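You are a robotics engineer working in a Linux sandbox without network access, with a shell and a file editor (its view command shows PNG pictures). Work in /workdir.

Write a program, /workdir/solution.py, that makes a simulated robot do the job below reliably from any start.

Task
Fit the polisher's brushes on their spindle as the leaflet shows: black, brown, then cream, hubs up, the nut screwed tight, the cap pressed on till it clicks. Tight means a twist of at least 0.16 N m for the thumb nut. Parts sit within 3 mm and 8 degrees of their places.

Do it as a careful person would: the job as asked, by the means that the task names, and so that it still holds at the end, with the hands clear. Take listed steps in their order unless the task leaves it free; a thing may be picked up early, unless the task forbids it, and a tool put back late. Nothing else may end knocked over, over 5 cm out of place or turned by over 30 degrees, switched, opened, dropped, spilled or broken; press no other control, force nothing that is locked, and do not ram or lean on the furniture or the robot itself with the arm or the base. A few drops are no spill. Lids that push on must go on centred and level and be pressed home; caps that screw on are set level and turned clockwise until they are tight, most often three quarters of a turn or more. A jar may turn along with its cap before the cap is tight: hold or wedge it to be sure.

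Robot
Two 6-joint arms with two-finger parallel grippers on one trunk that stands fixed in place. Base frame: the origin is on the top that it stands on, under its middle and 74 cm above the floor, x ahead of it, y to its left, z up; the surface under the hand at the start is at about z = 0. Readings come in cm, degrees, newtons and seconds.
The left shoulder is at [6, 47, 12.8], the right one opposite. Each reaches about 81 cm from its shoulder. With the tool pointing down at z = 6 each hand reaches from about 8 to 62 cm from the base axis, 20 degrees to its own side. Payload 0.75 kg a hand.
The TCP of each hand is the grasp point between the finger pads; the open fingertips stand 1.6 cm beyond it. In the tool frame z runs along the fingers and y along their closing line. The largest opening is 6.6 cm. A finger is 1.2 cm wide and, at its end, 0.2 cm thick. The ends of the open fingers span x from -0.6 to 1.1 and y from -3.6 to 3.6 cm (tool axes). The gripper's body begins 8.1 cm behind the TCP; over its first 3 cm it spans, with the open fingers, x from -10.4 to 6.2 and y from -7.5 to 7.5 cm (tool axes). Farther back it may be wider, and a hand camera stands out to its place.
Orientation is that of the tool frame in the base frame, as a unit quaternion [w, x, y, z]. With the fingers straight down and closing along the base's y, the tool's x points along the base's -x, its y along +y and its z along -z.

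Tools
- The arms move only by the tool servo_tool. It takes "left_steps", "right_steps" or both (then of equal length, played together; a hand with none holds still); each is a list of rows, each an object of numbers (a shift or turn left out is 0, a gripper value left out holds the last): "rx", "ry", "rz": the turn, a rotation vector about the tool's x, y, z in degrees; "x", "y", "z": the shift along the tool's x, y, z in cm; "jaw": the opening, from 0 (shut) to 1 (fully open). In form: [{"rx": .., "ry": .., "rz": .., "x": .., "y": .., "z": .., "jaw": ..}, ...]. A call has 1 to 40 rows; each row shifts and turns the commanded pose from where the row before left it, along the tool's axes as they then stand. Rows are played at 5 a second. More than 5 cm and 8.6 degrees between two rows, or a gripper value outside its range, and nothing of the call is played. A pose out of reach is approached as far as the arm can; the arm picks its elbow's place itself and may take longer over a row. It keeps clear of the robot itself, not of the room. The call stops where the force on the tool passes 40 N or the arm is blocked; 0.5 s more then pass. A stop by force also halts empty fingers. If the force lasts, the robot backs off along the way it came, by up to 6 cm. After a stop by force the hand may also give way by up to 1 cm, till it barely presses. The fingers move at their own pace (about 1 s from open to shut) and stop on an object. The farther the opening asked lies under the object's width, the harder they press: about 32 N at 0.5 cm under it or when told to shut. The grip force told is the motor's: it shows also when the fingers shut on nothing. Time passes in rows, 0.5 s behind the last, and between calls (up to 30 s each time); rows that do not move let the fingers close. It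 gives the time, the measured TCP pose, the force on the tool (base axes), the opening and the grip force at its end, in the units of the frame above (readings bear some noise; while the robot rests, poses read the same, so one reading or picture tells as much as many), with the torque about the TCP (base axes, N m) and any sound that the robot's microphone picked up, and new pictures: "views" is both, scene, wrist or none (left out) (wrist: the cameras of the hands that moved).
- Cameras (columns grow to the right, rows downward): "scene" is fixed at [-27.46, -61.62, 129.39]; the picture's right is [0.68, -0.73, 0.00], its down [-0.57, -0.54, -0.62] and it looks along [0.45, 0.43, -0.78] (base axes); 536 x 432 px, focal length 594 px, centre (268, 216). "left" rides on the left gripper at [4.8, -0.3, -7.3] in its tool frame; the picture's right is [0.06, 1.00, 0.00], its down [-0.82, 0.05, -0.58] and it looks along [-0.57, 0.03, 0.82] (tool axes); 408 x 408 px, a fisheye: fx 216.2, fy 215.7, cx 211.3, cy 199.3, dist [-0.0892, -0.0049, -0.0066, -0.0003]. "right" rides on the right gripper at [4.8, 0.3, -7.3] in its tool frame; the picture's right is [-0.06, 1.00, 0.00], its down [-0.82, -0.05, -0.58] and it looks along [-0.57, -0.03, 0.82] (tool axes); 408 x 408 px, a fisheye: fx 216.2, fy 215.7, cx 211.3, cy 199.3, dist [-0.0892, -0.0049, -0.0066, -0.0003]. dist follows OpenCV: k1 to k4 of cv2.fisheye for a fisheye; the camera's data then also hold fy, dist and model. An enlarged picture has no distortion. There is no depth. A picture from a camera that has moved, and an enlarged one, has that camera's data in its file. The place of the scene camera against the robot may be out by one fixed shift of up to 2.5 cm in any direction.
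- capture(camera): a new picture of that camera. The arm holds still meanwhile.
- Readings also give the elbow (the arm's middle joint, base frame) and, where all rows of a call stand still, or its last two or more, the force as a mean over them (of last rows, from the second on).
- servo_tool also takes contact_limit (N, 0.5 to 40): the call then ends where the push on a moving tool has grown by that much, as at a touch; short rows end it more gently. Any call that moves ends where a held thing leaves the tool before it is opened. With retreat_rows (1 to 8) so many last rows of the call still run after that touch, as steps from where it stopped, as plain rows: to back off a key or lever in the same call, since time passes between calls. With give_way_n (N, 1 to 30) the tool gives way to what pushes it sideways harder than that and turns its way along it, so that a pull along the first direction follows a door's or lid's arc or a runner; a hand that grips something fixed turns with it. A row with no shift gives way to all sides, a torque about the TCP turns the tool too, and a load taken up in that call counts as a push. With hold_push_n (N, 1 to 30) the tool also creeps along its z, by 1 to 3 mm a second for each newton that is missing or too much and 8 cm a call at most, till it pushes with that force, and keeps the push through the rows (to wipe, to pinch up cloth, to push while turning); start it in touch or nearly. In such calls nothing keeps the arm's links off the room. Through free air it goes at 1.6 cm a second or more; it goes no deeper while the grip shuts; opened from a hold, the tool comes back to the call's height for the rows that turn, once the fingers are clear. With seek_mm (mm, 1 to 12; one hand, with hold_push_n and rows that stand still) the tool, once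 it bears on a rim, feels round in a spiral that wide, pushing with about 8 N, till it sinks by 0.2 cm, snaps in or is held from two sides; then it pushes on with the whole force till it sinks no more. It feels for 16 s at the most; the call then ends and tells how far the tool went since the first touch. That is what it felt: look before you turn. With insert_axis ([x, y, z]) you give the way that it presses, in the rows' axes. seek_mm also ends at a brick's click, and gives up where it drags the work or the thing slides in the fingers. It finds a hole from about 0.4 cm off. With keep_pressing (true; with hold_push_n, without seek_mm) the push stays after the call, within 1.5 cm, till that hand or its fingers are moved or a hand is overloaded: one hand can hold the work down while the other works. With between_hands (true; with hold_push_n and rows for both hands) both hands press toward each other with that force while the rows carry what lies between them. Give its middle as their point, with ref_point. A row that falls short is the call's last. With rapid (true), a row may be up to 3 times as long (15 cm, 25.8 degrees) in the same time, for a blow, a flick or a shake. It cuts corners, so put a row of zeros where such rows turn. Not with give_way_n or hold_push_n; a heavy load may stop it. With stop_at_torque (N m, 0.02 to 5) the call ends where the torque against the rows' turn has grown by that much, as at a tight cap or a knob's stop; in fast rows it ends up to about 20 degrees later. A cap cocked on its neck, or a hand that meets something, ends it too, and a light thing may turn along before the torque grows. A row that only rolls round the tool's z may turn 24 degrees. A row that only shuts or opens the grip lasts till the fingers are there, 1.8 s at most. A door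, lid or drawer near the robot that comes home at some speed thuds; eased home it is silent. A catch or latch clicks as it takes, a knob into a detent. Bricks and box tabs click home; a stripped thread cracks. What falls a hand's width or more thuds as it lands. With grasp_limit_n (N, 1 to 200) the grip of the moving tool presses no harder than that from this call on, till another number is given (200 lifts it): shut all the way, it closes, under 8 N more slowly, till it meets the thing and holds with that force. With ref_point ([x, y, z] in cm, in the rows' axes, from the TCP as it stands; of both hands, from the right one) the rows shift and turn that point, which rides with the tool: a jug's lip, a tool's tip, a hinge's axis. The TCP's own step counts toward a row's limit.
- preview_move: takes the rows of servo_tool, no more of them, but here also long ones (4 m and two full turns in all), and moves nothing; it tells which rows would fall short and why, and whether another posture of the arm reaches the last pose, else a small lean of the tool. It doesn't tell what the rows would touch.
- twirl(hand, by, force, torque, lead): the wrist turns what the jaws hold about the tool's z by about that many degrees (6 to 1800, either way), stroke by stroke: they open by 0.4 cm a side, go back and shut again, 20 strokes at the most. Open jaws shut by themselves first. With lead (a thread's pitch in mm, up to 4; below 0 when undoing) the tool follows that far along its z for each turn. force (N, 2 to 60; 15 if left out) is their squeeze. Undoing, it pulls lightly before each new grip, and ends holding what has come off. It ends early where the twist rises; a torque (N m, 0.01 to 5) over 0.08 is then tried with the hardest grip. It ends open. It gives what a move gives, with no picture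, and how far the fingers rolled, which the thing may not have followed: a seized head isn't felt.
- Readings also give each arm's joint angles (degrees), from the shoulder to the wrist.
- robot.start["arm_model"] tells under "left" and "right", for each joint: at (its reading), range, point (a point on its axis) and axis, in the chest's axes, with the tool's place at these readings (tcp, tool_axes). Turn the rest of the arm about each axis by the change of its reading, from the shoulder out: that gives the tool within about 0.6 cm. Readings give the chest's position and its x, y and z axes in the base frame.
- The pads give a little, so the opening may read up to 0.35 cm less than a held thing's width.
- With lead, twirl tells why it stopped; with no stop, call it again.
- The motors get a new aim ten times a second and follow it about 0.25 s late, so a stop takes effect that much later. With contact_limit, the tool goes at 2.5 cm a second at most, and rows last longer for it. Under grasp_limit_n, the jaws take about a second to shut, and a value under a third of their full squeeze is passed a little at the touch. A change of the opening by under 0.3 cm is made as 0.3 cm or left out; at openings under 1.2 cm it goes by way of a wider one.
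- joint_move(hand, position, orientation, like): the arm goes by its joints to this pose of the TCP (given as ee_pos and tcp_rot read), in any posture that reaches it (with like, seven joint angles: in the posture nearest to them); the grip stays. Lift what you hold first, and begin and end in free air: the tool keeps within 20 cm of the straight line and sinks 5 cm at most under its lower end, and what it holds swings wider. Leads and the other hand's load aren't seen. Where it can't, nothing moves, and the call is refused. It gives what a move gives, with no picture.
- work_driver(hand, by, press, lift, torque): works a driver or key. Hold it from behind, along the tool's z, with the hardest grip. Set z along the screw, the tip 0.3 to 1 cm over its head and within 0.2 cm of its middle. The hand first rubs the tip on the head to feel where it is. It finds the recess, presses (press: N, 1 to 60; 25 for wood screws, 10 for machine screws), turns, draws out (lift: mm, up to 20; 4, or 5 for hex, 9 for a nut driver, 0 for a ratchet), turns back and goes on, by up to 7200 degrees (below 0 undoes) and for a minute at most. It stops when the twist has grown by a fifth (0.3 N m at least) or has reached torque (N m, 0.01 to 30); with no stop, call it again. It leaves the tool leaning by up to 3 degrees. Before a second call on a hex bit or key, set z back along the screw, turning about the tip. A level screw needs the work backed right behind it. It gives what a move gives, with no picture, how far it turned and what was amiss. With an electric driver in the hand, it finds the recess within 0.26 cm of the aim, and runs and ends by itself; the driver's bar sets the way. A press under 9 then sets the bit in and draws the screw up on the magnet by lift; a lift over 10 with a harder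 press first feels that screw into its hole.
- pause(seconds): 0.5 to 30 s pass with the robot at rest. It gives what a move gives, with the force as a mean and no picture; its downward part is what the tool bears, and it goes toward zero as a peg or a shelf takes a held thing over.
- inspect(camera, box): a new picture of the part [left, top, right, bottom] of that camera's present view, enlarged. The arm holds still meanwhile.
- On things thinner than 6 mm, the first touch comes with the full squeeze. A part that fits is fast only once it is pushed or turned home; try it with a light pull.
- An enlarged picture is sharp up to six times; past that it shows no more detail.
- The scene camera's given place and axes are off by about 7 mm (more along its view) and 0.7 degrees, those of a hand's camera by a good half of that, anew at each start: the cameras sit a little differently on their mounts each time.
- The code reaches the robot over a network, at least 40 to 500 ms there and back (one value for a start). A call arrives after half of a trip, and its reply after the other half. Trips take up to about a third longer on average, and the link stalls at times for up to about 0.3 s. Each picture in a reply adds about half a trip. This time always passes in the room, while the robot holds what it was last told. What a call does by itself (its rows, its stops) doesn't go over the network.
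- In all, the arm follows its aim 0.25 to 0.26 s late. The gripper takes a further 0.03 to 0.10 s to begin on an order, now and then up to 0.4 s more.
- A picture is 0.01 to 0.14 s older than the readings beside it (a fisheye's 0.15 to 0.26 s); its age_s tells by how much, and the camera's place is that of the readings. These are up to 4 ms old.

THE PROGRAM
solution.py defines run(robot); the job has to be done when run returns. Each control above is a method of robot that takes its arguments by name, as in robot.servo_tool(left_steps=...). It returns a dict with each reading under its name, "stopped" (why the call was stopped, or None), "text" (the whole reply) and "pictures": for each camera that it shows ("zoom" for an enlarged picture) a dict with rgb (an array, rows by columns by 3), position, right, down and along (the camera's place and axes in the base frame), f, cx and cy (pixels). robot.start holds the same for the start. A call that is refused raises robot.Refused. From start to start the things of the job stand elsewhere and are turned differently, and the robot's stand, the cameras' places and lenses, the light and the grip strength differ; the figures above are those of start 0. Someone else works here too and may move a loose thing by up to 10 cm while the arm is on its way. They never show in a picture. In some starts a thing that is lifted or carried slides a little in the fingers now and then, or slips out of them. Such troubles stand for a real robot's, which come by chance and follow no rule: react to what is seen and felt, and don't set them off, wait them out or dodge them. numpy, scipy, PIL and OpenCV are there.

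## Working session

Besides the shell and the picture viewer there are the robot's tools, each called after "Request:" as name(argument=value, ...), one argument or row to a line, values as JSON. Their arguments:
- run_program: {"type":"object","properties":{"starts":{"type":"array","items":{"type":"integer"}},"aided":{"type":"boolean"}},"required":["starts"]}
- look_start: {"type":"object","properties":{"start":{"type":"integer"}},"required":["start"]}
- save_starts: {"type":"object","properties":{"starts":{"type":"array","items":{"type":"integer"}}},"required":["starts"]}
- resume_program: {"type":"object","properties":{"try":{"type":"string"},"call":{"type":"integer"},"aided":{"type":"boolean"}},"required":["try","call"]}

Start 0 reads:
clock: 0.0
left_ee_pos: [29.49, 19.61, 37.32]
left_tcp_rot: [-0.004, 0.001, 1.0, 0.005]
left_wrist_force: [0.6, -1.1, 0.0]
left_torque: [-0.01, 0.02, -0.03]
left_gripper_width: 6.59
left_gripper_force: 0.0
left_joint angles: [49.4, 9.7, 0.0, 48.2, 0.0, 122.9, 49.3]
left_elbow: [13.09, 38.71, 41.37]
right_ee_pos: [30.08, -46.97, 32.48]
right_tcp_rot: [-0.006, -0.002, 1.0, 0.0]
right_wrist_force: [0.4, -0.5, 0.0]
right_torque: [-0.02, 0.03, 0.02]
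right_gripper_width: 6.59
right_gripper_force: 0.0
right_joint angles: [0.1, -19.1, 0.0, 90.9, 0.0, 108.9, -0.2]
right_elbow: [1.79, -47.0, 43.1]
chest position: [0.01, 0.03, 12.79]
chest axes: [[1.0, 0.0, 0.0], [0.0, 1.0, 0.0], [0.0, 0.0, 1.0]]
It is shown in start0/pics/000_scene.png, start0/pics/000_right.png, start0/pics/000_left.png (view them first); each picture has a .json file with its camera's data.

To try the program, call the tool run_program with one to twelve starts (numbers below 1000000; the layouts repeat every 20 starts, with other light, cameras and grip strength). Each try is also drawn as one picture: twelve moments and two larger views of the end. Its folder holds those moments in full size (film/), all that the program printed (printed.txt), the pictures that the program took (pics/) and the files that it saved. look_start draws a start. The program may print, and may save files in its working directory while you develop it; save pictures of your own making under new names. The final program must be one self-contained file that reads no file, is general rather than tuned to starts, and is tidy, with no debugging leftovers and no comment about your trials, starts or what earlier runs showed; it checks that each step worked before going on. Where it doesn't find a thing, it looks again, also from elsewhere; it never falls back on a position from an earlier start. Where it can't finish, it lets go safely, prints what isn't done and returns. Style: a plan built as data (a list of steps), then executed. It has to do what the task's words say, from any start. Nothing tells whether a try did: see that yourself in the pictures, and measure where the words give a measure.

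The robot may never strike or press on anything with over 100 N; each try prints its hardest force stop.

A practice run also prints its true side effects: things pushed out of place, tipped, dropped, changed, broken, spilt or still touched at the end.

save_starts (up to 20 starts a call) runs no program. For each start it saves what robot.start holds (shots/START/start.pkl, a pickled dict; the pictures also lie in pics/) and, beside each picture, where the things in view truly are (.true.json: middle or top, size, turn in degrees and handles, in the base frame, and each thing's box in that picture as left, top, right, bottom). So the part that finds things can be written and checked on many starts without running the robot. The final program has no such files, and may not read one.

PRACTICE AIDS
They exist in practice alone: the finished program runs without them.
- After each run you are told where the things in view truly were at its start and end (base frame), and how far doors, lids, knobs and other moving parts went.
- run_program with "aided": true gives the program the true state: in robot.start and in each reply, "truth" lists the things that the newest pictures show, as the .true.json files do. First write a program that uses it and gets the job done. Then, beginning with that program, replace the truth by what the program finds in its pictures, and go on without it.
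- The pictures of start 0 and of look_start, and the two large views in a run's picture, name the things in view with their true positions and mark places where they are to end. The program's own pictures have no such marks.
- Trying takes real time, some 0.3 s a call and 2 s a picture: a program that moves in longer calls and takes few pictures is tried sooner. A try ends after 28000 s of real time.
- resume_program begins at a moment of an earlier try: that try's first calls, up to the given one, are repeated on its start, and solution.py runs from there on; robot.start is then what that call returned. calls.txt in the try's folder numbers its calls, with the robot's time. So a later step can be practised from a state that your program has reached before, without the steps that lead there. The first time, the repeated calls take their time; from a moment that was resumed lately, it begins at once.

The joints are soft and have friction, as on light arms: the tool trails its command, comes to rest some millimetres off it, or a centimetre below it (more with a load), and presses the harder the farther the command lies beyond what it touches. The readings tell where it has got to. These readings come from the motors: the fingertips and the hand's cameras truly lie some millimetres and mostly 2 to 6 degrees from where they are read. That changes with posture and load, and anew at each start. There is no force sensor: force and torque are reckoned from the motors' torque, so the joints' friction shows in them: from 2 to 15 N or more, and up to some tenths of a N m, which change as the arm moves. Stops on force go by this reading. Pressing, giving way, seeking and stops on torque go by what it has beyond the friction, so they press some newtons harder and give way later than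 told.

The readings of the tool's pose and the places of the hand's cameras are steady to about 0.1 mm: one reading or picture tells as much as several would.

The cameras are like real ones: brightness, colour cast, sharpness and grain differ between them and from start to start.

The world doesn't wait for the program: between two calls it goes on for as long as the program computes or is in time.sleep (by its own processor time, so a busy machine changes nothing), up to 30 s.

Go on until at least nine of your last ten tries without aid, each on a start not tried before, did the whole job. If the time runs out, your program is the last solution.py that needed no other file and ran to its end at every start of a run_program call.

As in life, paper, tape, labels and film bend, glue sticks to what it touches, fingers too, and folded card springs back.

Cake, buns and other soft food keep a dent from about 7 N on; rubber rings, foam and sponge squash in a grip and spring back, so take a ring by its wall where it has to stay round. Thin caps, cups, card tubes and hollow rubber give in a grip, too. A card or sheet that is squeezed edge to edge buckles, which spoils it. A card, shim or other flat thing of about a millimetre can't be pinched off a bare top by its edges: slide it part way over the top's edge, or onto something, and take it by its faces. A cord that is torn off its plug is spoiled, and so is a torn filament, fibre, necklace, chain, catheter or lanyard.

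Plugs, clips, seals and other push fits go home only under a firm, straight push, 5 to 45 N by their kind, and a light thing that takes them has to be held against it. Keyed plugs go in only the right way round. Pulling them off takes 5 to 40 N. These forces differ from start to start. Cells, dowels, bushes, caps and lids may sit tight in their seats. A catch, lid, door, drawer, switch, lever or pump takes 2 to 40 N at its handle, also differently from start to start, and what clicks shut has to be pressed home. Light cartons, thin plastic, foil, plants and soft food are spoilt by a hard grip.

```bash
cd /workdir; ls -laR . | head -50; cat start0/pics/*.json; nproc; python3 -c "import cv2, scipy, numpy; print(cv2.__version__, scipy.__version__, numpy.__version__)"
```

```text
.:
total 16
drwxr-xr-x  4 agent agent 4096 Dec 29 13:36 .
drwxr-xr-x 22 root  root  4096 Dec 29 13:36 ..
drwxr-xr-x  2 agent agent 4096 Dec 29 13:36 pics
drwxr-xr-x  3 agent agent 4096 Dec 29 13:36 start0

./pics:
total 8
drwxr-xr-x 2 agent agent 4096 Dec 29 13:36 .
drwxr-xr-x 4 agent agent 4096 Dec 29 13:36 ..

./start0:
total 12
drwxr-xr-x 3 agent agent 4096 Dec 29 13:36 .
drwxr-xr-x 4 agent agent 4096 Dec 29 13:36 ..
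drwxr-xr-x 2 agent agent 4096 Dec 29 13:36 pics

./start0/pics:
total 864
drwxr-xr-x 2 agent agent   4096 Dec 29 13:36 .
drwxr-xr-x 3 agent agent   4096 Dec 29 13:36 ..
-rw-r--r-- 1 agent agent    274 Jan  1  1970 000_left.json
-rw-r--r-- 1 agent agent 207373 Jan  1  1970 000_left.png
-rw-r--r-- 1 agent agent    277 Jan  1  1970 000_right.json
-rw-r--r-- 1 agent agent 255252 Jan  1  1970 000_right.png
-rw-r--r-- 1 agent agent    196 Jan  1  1970 000_scene.json
-rw-r--r-- 1 agent agent 397004 Jan  1  1970 000_scene.png
{"position": [24.72, 19.36, 44.75], "right": [-0.0573, 0.9983, 0.0095], "down": [0.8213, 0.0417, 0.5689], "along": [0.5676, 0.0404, -0.8223], "f": 216.2, "cx": 211.3, "cy": 199.3, "fy": 215.7, "dist": [-0.0892, -0.0049, -0.0066, -0.0003], "model": "fisheye", "age_s": 0.225}{"position": [25.35, -46.54, 39.89], "right": [0.0573, 0.9983, -0.0026], "down": [0.8233, -0.0458, 0.5657], "along": [0.5647, -0.0346, -0.8246], "f": 216.2, "cx": 211.3, "cy": 199.3, "fy": 215.7, "dist": [-0.0892, -0.0049, -0.0066, -0.0003], "model": "fisheye", "age_s": 0.205}{"position": [-27.46, -61.62, 129.39], "right": [0.6841, -0.7293, 0.0], "down": [-0.5711, -0.5357, -0.622], "along": [0.4537, 0.4256, -0.783], "f": 593.5, "cx": 268.0, "cy": 216.0, "age_s": 0.105}2
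4.12.0 1.16.1 2.3.5
```

View /workdir/start0/pics/000_scene.png

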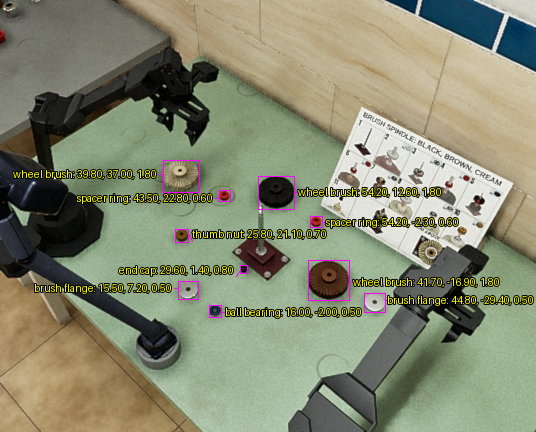

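View /workdir/start0/pics/000_right.png

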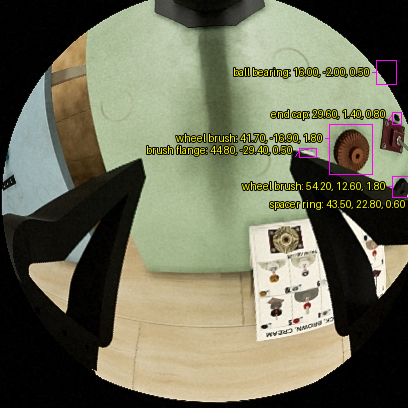

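View /workdir/start0/pics/000_left.png

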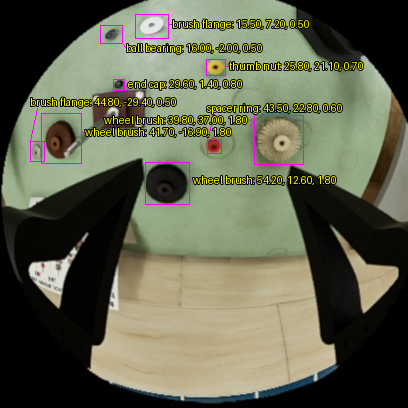

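Request:
save_starts(
  starts=[0,1,2,3,4,5,6,7,8,9,10,11,12,13,14,15,16,17,18,19],
)

```text
shots/0: start.pkl, pics/000_scene.true.json, pics/000_right.true.json, pics/000_left.true.json
shots/1: start.pkl, pics/000_scene.true.json, pics/000_right.true.json, pics/000_left.true.json
shots/2: start.pkl, pics/000_scene.true.json, pics/000_right.true.json, pics/000_left.true.json
shots/3: start.pkl, pics/000_scene.true.json, pics/000_right.true.json, pics/000_left.true.json
shots/4: start.pkl, pics/000_scene.true.json, pics/000_right.true.json, pics/000_left.true.json
shots/5: start.pkl, pics/000_scene.true.json, pics/000_right.true.json, pics/000_left.true.json
shots/6: start.pkl, pics/000_scene.true.json, pics/000_right.true.json, pics/000_left.true.json
shots/7: start.pkl, pics/000_scene.true.json, pics/000_right.true.json, pics/000_left.true.json
shots/8: start.pkl, pics/000_scene.true.json, pics/000_right.true.json, pics/000_left.true.json
shots/9: start.pkl, pics/000_scene.true.json, pics/000_right.true.json, pics/000_left.true.json
shots/10: start.pkl, pics/000_scene.true.json, pics/000_right.true.json, pics/000_left.true.json
shots/11: start.pkl, pics/000_scene.true.json, pics/000_right.true.json, pics/000_left.true.json
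shots/12: start.pkl, pics/000_scene.true.json, pics/000_right.true.json, pics/000_left.true.json
shots/13: start.pkl, pics/000_scene.true.json, pics/000_right.true.json, pics/000_left.true.json
shots/14: start.pkl, pics/000_scene.true.json, pics/000_right.true.json, pics/000_left.true.json
shots/15: start.pkl, pics/000_scene.true.json, pics/000_right.true.json, pics/000_left.true.json
shots/16: start.pkl, pics/000_scene.true.json, pics/000_right.true.json, pics/000_left.true.json
shots/17: start.pkl, pics/000_scene.true.json, pics/000_right.true.json, pics/000_left.true.json
shots/18: start.pkl, pics/000_scene.true.json, pics/000_right.true.json, pics/000_left.true.json
shots/19: start.pkl, pics/000_scene.true.json, pics/000_right.true.json, pics/000_left.true.json
```

```bash
cd /workdir; cat > solution.py <<'EOF'
import numpy as np
from PIL import Image
def run(robot):
    s = robot.start
    for k,v in s.items():
        if k!='pictures': print(k, v)
    for k,v in s['pictures'].items():
        print(k, {a:b for a,b in v.items() if a!='rgb'})
    r = robot.inspect(camera='scene', box=[320,100,520,280])
    print(r['text'])
    for k,v in r['pictures'].items():
        print(k, {a:(b if a!='rgb' else b.shape) for a,b in v.items()})
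    for box in ([340,105,430,195],[420,130,510,220],[325,160,415,250],[400,190,490,280],[215,195,305,285]):
        r = robot.inspect(camera='scene', box=box)
EOF
```

```text
(no output)
```

Request:
run_program(
  starts=[0],
  aided=true,
)

```text
start 0: the program ran to its end; ended at 2 s after 6 calls; force stops 0; side effects: none; picture: runs/002_start0/film.png
truly, at the start (base frame, cm): brush flange middle [15.5, 7.2, 0.5], turned 165.0 degrees; wheel brush middle [54.2, 12.6, 1.8], turned -71.0 degrees; spacer ring middle [43.5, 22.8, 0.6], turned 107.0 degrees; wheel brush middle [41.7, -16.9, 1.8], turned -144.0 degrees; spacer ring middle [54.2, -2.3, 0.6], turned 39.0 degrees; wheel brush middle [39.8, 37.0, 1.8], turned -168.0 degrees; brush flange middle [44.8, -29.4, 0.5], turned 19.0 degrees; ball bearing middle [16.0, -2.0, 0.5], turned 19.0 degrees; thumb nut middle [25.8, 21.1, 0.7], turned -137.0 degrees; end cap middle [29.6, 1.4, 0.8], turned 84.0 degrees
truly, at the end (base frame, cm): brush flange middle [15.5, 7.2, 0.5], turned 165.0 degrees; wheel brush middle [54.2, 12.6, 1.8], turned -71.0 degrees; spacer ring middle [43.5, 22.8, 0.6], turned 107.0 degrees; wheel brush middle [41.7, -16.9, 1.8], turned -144.0 degrees; spacer ring middle [54.2, -2.3, 0.6], turned 39.0 degrees; wheel brush middle [39.8, 37.0, 1.8], turned -168.0 degrees; brush flange middle [44.8, -29.4, 0.5], turned 19.0 degrees; ball bearing middle [16.0, -2.0, 0.5], turned 19.0 degrees; thumb nut middle [25.8, 21.1, 0.7], turned -137.0 degrees; end cap middle [29.6, 1.4, 0.8], turned 84.0 degrees
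.0, 70.0], [0.0, 0.0], [2.0, 178.0], [-175.0, 175.0], [-105.0, 126.0], [-175.0, 175.0]], 'point': [[6.0, 47.0, -4.8], [6.0, 47.0, 0.0], [6.0, 47.0, 0.0], [13.12, 38.69, 28.56], [24.15, 25.83, 39.19], [29.66, 19.39, 44.5], [29.56, 19.51, 34.03]], 'axis': [[0.0, 0.0, -1.0], [0.7593, 0.6507, 0.0], [0.0, 0.0, 0.0], [0.7593, 0.6507, 0.0], [-0.5513, 0.6433, -0.5312], [0.7593, 0.6508, 0.0001], [0.0093, -0.0109, 0.9999]], 'slides': [False, False, False, False, False, False, False], 'tcp': [29.48, 19.61, 24.53], 'tool_axes': [[-1.0, 0.0016, 0.0085], [0.0017, 0.9999, 0.0109], [-0.0085, 0.0109, -0.9999]]}, 'right': {'at': [0.07, -19.09, 0.0, 90.91, -0.01, 108.9, -0.19], 'range': [[-175.0, 175.0], [-104.0, 70.0], [0.0, 0.0], [2.0, 178.0], [-175.0, 175.0], [-105.0, 126.0], [-175.0, 175.0]], 'point': [[6.0, -47.0, -4.8], [6.0, -47.0, 0.0], [6.0, -47.0, 0.0], [1.82, -47.0, 30.3], [20.82, -46.98, 36.54], [30.32, -46.97, 39.66], [30.19, -46.97, 29.19]], 'axis': [[0.0, 0.0, 1.0], [-0.0012, 1.0, 0.0], [0.0, 0.0, 0.0], [-0.0012, 1.0, 0.0], [0.9501, 0.0011, 0.3119], [-0.0011, 1.0, -0.0001], [-0.0126, -0.0002, -0.9999]], 'slides': [False, False, False, False, False, False, False], 'tcp': [30.08, -46.97, 19.69], 'tool_axes': [[-0.9999, -0.0037, 0.0118], [-0.0037, 1.0, -0.0001], [-0.0118, -0.0002, -0.9999]]}}
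scene {'position': array([-27.46, -61.62, 129.39]), 'right': array([ 0.6841, -0.7293,  0.    ]), 'down': array([-0.5711, -0.5357, -0.622 ]), 'along': array([ 0.4537,  0.4256, -0.783 ]), 'f': 593.5, 'cx': 268.0, 'cy': 216.0, 'age_s': 0.105}
right {'position': array([ 25.35, -46.54,  39.89]), 'right': array([ 0.0573,  0.9983, -0.0026]), 'down': array([ 0.8233, -0.0458,  0.5657]), 'along': array([ 0.5647, -0.0346, -0.8246]), 'f': 216.2, 'cx': 211.3, 'cy': 199.3, 'fy': 215.7, 'dist': array([-0.0892, -0.0049, -0.0066, -0.0003]), 'model': 'fisheye', 'age_s': 0.205}
left {'position': array([24.72, 19.36, 44.75]), 'right': array([-0.0573,  0.9983,  0.0095]), 'down': array([0.8213, 0.0417, 0.5689]), 'along': array([ 0.5676,  0.0404, -0.8223]), 'f': 216.2, 'cx': 211.3, 'cy': 199.3, 'fy': 215.7, 'dist': array([-0.0892, -0.0049, -0.0066, -0.0003]), 'model': 'fisheye', 'age_s': 0.225}
2.40 times; it has an f, cx and cy of its own
zoom {'position': array([-27.46, -61.62, 129.39]), 'right': array([ 0.6841, -0.7293,  0.    ]), 'down': array([-0.5711, -0.5357, -0.622 ]), 'along': array([ 0.4537,  0.4256, -0.783 ]), 'f': 1424.3, 'cx': -96.8, 'cy': 278.4, 'age_s': 0.082, 'rgb': (432, 536, 3)}
```

```bash
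cd /workdir; ls -R runs | head -50; cat runs/002_start0/printed.txt | cut -c1-3000; cat runs/002_start0/calls.txt; cat shots/0/pics/000_scene.true.json
```

```text
runs:
002_start0

runs/002_start0:
calls.txt
film
film.png
pics
printed.txt
solution.py

runs/002_start0/film:
00_0s.png
01_0s.png
02_0s.png
03_0s.png
04_0s.png
05_0s.png
06_2s.png
07_2s.png
08_2s.png
09_2s.png
10_2s.png
11_2s.png

runs/002_start0/pics:
000_left.json
000_left.png
000_right.json
000_right.png
000_scene.json
000_scene.png
001_zoom.json
001_zoom.png
002_zoom.json
002_zoom.png
003_zoom.json
003_zoom.png
004_zoom.json
004_zoom.png
005_zoom.json
005_zoom.png
006_zoom.json
006_zoom.png
stopped None
text clock: 0.0
left_ee_pos: [29.49, 19.61, 37.32]
left_tcp_rot: [-0.004, 0.001, 1.0, 0.005]
left_wrist_force: [0.6, -1.1, 0.0]
left_torque: [-0.01, 0.02, -0.03]
left_gripper_width: 6.59
left_gripper_force: 0.0
left_joint angles: [49.4, 9.7, 0.0, 48.2, 0.0, 122.9, 49.3]
left_elbow: [13.09, 38.71, 41.37]
right_ee_pos: [30.08, -46.97, 32.48]
right_tcp_rot: [-0.006, -0.002, 1.0, 0.0]
right_wrist_force: [0.4, -0.5, 0.0]
right_torque: [-0.02, 0.03, 0.02]
right_gripper_width: 6.59
right_gripper_force: 0.0
right_joint angles: [0.1, -19.1, 0.0, 90.9, 0.0, 108.9, -0.2]
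right_elbow: [1.79, -47.0, 43.1]
chest position: [0.01, 0.03, 12.79]
chest axes: [[1.0, 0.0, 0.0], [0.0, 1.0, 0.0], [0.0, 0.0, 1.0]]
clock 0.0
left_ee_pos [29.49, 19.61, 37.32]
left_tcp_rot [-0.004, 0.001, 1.0, 0.005]
left_wrist_force [0.6, -1.1, 0.0]
left_torque [-0.01, 0.02, -0.03]
left_gripper_width 6.59
left_gripper_force 0.0
left_joint angles [49.4, 9.7, 0.0, 48.2, 0.0, 122.9, 49.3]
left_elbow [13.09, 38.71, 41.37]
right_ee_pos [30.08, -46.97, 32.48]
right_tcp_rot [-0.006, -0.002, 1.0, 0.0]
right_wrist_force [0.4, -0.5, 0.0]
right_torque [-0.02, 0.03, 0.02]
right_gripper_width 6.59
right_gripper_force 0.0
right_joint angles [0.1, -19.1, 0.0, 90.9, 0.0, 108.9, -0.2]
right_elbow [1.79, -47.0, 43.1]
chest position [0.01, 0.03, 12.79]
chest axes [[1.0, 0.0, 0.0], [0.0, 1.0, 0.0], [0.0, 0.0, 1.0]]
truth [{'name': 'brush flange', 'centre': [15.5, 7.2, 0.5], 'size': [5.0, 5.0, 0.9], 'yaw': 165.0, 'tilt': 0, 'foot_top_z': [0.0, 0.9]}, {'name': 'wheel brush', 'centre': [54.2, 12.6, 1.8], 'size': [10.4, 10.1, 3.6], 'yaw': -71.0, 'tilt': 0, 'foot_top_z': [0.0, 3.6]}, {'name': 'spacer ring', 'centre': [43.5, 22.8, 0.6], 'size': [3.0, 3.0, 1.2], 'yaw': 107.0, 'tilt': 0, 'foot_top_z': [0.0, 1.2]}, {'name': 'wheel brush', 'centre': [41.7, -16.9, 1.8], 'size': [10.4, 10.1, 3.6], 'yaw': -144.0, 'tilt': 0, 'foot_top_z': [0.0, 3.6]}, {'name': 'spacer ring', 'centre': [54.2, -2.3, 0.6], 'size': [3.0, 3.0, 1.2], 'yaw': 39.0, 'tilt': 0, 'foot_top_z': [0.0, 1.2]}, {'name': 'wheel brush', 'centre': [39.8, 37.0, 1.8], 'size': [10.4, 10.1, 3.6], 'yaw': -168.0, 'tilt': 0, 'foot_top_z': [0.0, 3.6]}, {'name': 'brush flange', 'centre': [44.8, -29.4, 0.5], 'size': [5.0, 5.0, 0.9], 'yaw': 19.0, 'tilt': 0, 'foot_top_z': [0.0, 0.9]}, {'name': 'ball bearing', 'centre': [16.0, -2.0, 0.5], 'size': [3.0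, 3.0, 0.9], 'yaw': 19.0, 'tilt': 0, 'foot_top_z': [0.0, 0.9]}, {'name': 'thumb nut', 'centre': [25.8, 21.1, 0.7], 'size': [3.4, 3.4, 1.4], 'yaw': -137.0, 'tilt': 0, 'foot_top_z': [0.0, 1.4]}, {'name': 'end cap', 'centre': [29.6, 1.4, 0.8], 'size': [1.9, 1.9, 1.6], 'yaw': 84.0, 'tilt': 0, 'foot_top_z': [0.0, 1.6]}]
arm_model {'left': {'at': [49.4, 9.73, 0.0, 48.18, 0.0, 122.91, 49.26], 'range': [[-175.0, 175.0], [-104.0, 70.0], [0.0, 0.0], [2.0, 178.0], [-175.0, 175.0], [-105.0, 126.0], [-175.0, 175.0]], 'point': [[6.0, 47.0, -4.8], [6.0, 47.0, 0.0], [6.0, 47.0, 0.0], [13.12, 38.69, 28.56], [24.15, 25.83, 39.19], [29.66, 19.39, 44.5], [29.56, 19.51, 34.03]], 'axis': [[0.0, 0.0, -1.0], [0.7593, 0.6507, 0.0], [0.0, 0.0, 0.0], [0.7593, 0.6507, 0.0], [-0.5513, 0.6433, -0.5312], [0.7593, 0.6508, 0.0001], [0.0093, -0.0109, 0.9999]], 'slides': [False, False, False, False, False, False, False], 'tcp': [29.48, 19.61, 24.53], 'tool_axes': [[-1.0, 0.0016, 0.0085], [0.0017, 0.9999, 0.0109], [-0.0085, 0.0109, -0.9999]]}, 'right': {'at': [0.07, -19.09, 0.0, 90.91, -0.01, 108.9, -0.19], 'range': [[-175.0, 175.0], [-104.0, 70.0], [0.0, 0.0], [2.0, 178.0], [-175.0, 175.0], [-105.0, 126.0], [-175.0, 175.0]], 'point': [[6.0, -47.0, -4.8], [6.0, -47.0, 0.0], [6.0, -47.0, 0.0], [1.82, -47.0, 30.3], [20.82, -46.98, 36.54], [30.32, -46.97, 39.66], [30.19, -46.97, 29.19]], 'axis': [[0.0, 0.0, 1.0], [-0.0012, 1.0, 0.0], [0.0, 0.0, 0.0], [-0.0012, 1.0, 0.0], [0.9501, 0.0011, 0.3119], [-0.0011, 1.0, -0.0001], [-0.0126, -0.0002, -0.9999]], 'slides': [False, False, False, False, False, False, False], 'tcp': [30.08, -46.97, 19.69], 'tool_axes': [[-0.9999, -0.0037, 0.0118], [-0.0037, 1.0, -0.0001], [-0.0118, -0.0002, -0.9999]]}}
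scene {'position': array([-27.46, -61.62, 129.39]), 'right': array([ 0.6841, -0.7293,  0.    ]), 'down': array([-0.5711, -0.5357, -0.622 ]), 'along': array([ 0.4537,  0.4256, -0.783 ]), 'f': 593.5, 'cx': 268.0, 'cy': 216.0, 'age_s': 0.105}
right {'position': array([ 25.35, -46.54,  39.89]), 'right': array([ 0.0573,  0.9983, -0.0026]), 'down': array([ 0.8233, -0.0458,  0.5657]), 'along': array([ 0.5647, -0.0346, -0.8246]), 'f': 216.2, 'cx': 211.3, 'cy': 199.3, 'fy': 215.7, 'dist': array([-0.0892, -0.0049, -0.0066, -0.0003]), 'model': 'fisheye', 'age_s': 0.205}
left {'position': array([24.72, 19.36, 44.75]), 'right': array([-0.0573,  0.9983,  0.0095]), 'down': array([0.8213, 0.0417, 0.5689]), 'along': array([ 0.5676,  0.0404, -0.8223]), 'f': 216.2, 'cx': 211.3, 'cy': 199.3, 'fy': 215.7, 'dist': array([-0.0892, -0.0049, -0.0066, -0.0003]), 'model': 'fisheye', 'age_s': 0.225}
2.40 times; it has an f, cx and cy of its own
zoom {'position': array([-27.46, -61.62, 129.39]), 'right': array([ 0.6841, -0.7293,  0.    ]), 'down': array([-0.5711, -0.5357, -0.622 ]), 'along': array([ 0.4537,  0.4256, -0.783 ]), 'f': 1424.3, 'cx': -96.8, 'cy': 278.4, 'age_s': 0.082, 'rgb': (432, 536, 3)}
1 0.1 s inspect
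2 0.4 s inspect
3 0.6 s inspect
4 0.8 s inspect
5 1.2 s inspect
6 1.4 s inspect
{"time_s": 0.0, "things": [{"name": "brush flange", "centre": [15.5, 7.2, 0.5], "size": [5.0, 5.0, 0.9], "yaw": 165.0, "tilt": 0, "foot_top_z": [0.0, 0.9], "box": [178, 281, 198, 299]}, {"name": "wheel brush", "centre": [54.2, 12.6, 1.8], "size": [10.4, 10.1, 3.6], "yaw": -71.0, "tilt": 0, "foot_top_z": [0.0, 3.6], "box": [258, 176, 294, 209]}, {"name": "spacer ring", "centre": [43.5, 22.8, 0.6], "size": [3.0, 3.0, 1.2], "yaw": 107.0, "tilt": 0, "foot_top_z": [0.0, 1.2], "box": [219, 190, 230, 201]}, {"name": "wheel brush", "centre": [41.7, -16.9, 1.8], "size": [10.4, 10.1, 3.6], "yaw": -144.0, "tilt": 0, "foot_top_z": [0.0, 3.6], "box": [308, 260, 349, 300]}, {"name": "spacer ring", "centre": [54.2, -2.3, 0.6], "size": [3.0, 3.0, 1.2], "yaw": 39.0, "tilt": 0, "foot_top_z": [0.0, 1.2], "box": [310, 216, 322, 227]}, {"name": "wheel brush", "centre": [39.8, 37.0, 1.8], "size": [10.4, 10.1, 3.6], "yaw": -168.0, "tilt": 0, "foot_top_z": [0.0, 3.6], "box": [163, 160, 199, 192]}, {"name": "brush flange", "centre": [44.8, -29.4, 0.5], "size": [5.0, 5.0, 0.9], "yaw": 19.0, "tilt": 0, "foot_top_z": [0.0, 0.9], "box": [364, 293, 385, 312]}, {"name": "ball bearing", "centre": [16.0, -2.0, 0.5], "size": [3.0, 3.0, 0.9], "yaw": 19.0, "tilt": 0, "foot_top_z": [0.0, 0.9], "box": [209, 305, 221, 317]}, {"name": "thumb nut", "centre": [25.8, 21.1, 0.7], "size": [3.4, 3.4, 1.4], "yaw": -137.0, "tilt": 0, "foot_top_z": [0.0, 1.4], "box": [175, 229, 188, 242]}, {"name": "end cap", "centre": [29.6, 1.4, 0.8], "size": [1.9, 1.9, 1.6], "yaw": 84.0, "tilt": 0, "foot_top_z": [0.0, 1.6], "box": [240, 265, 247, 273]}]}
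```

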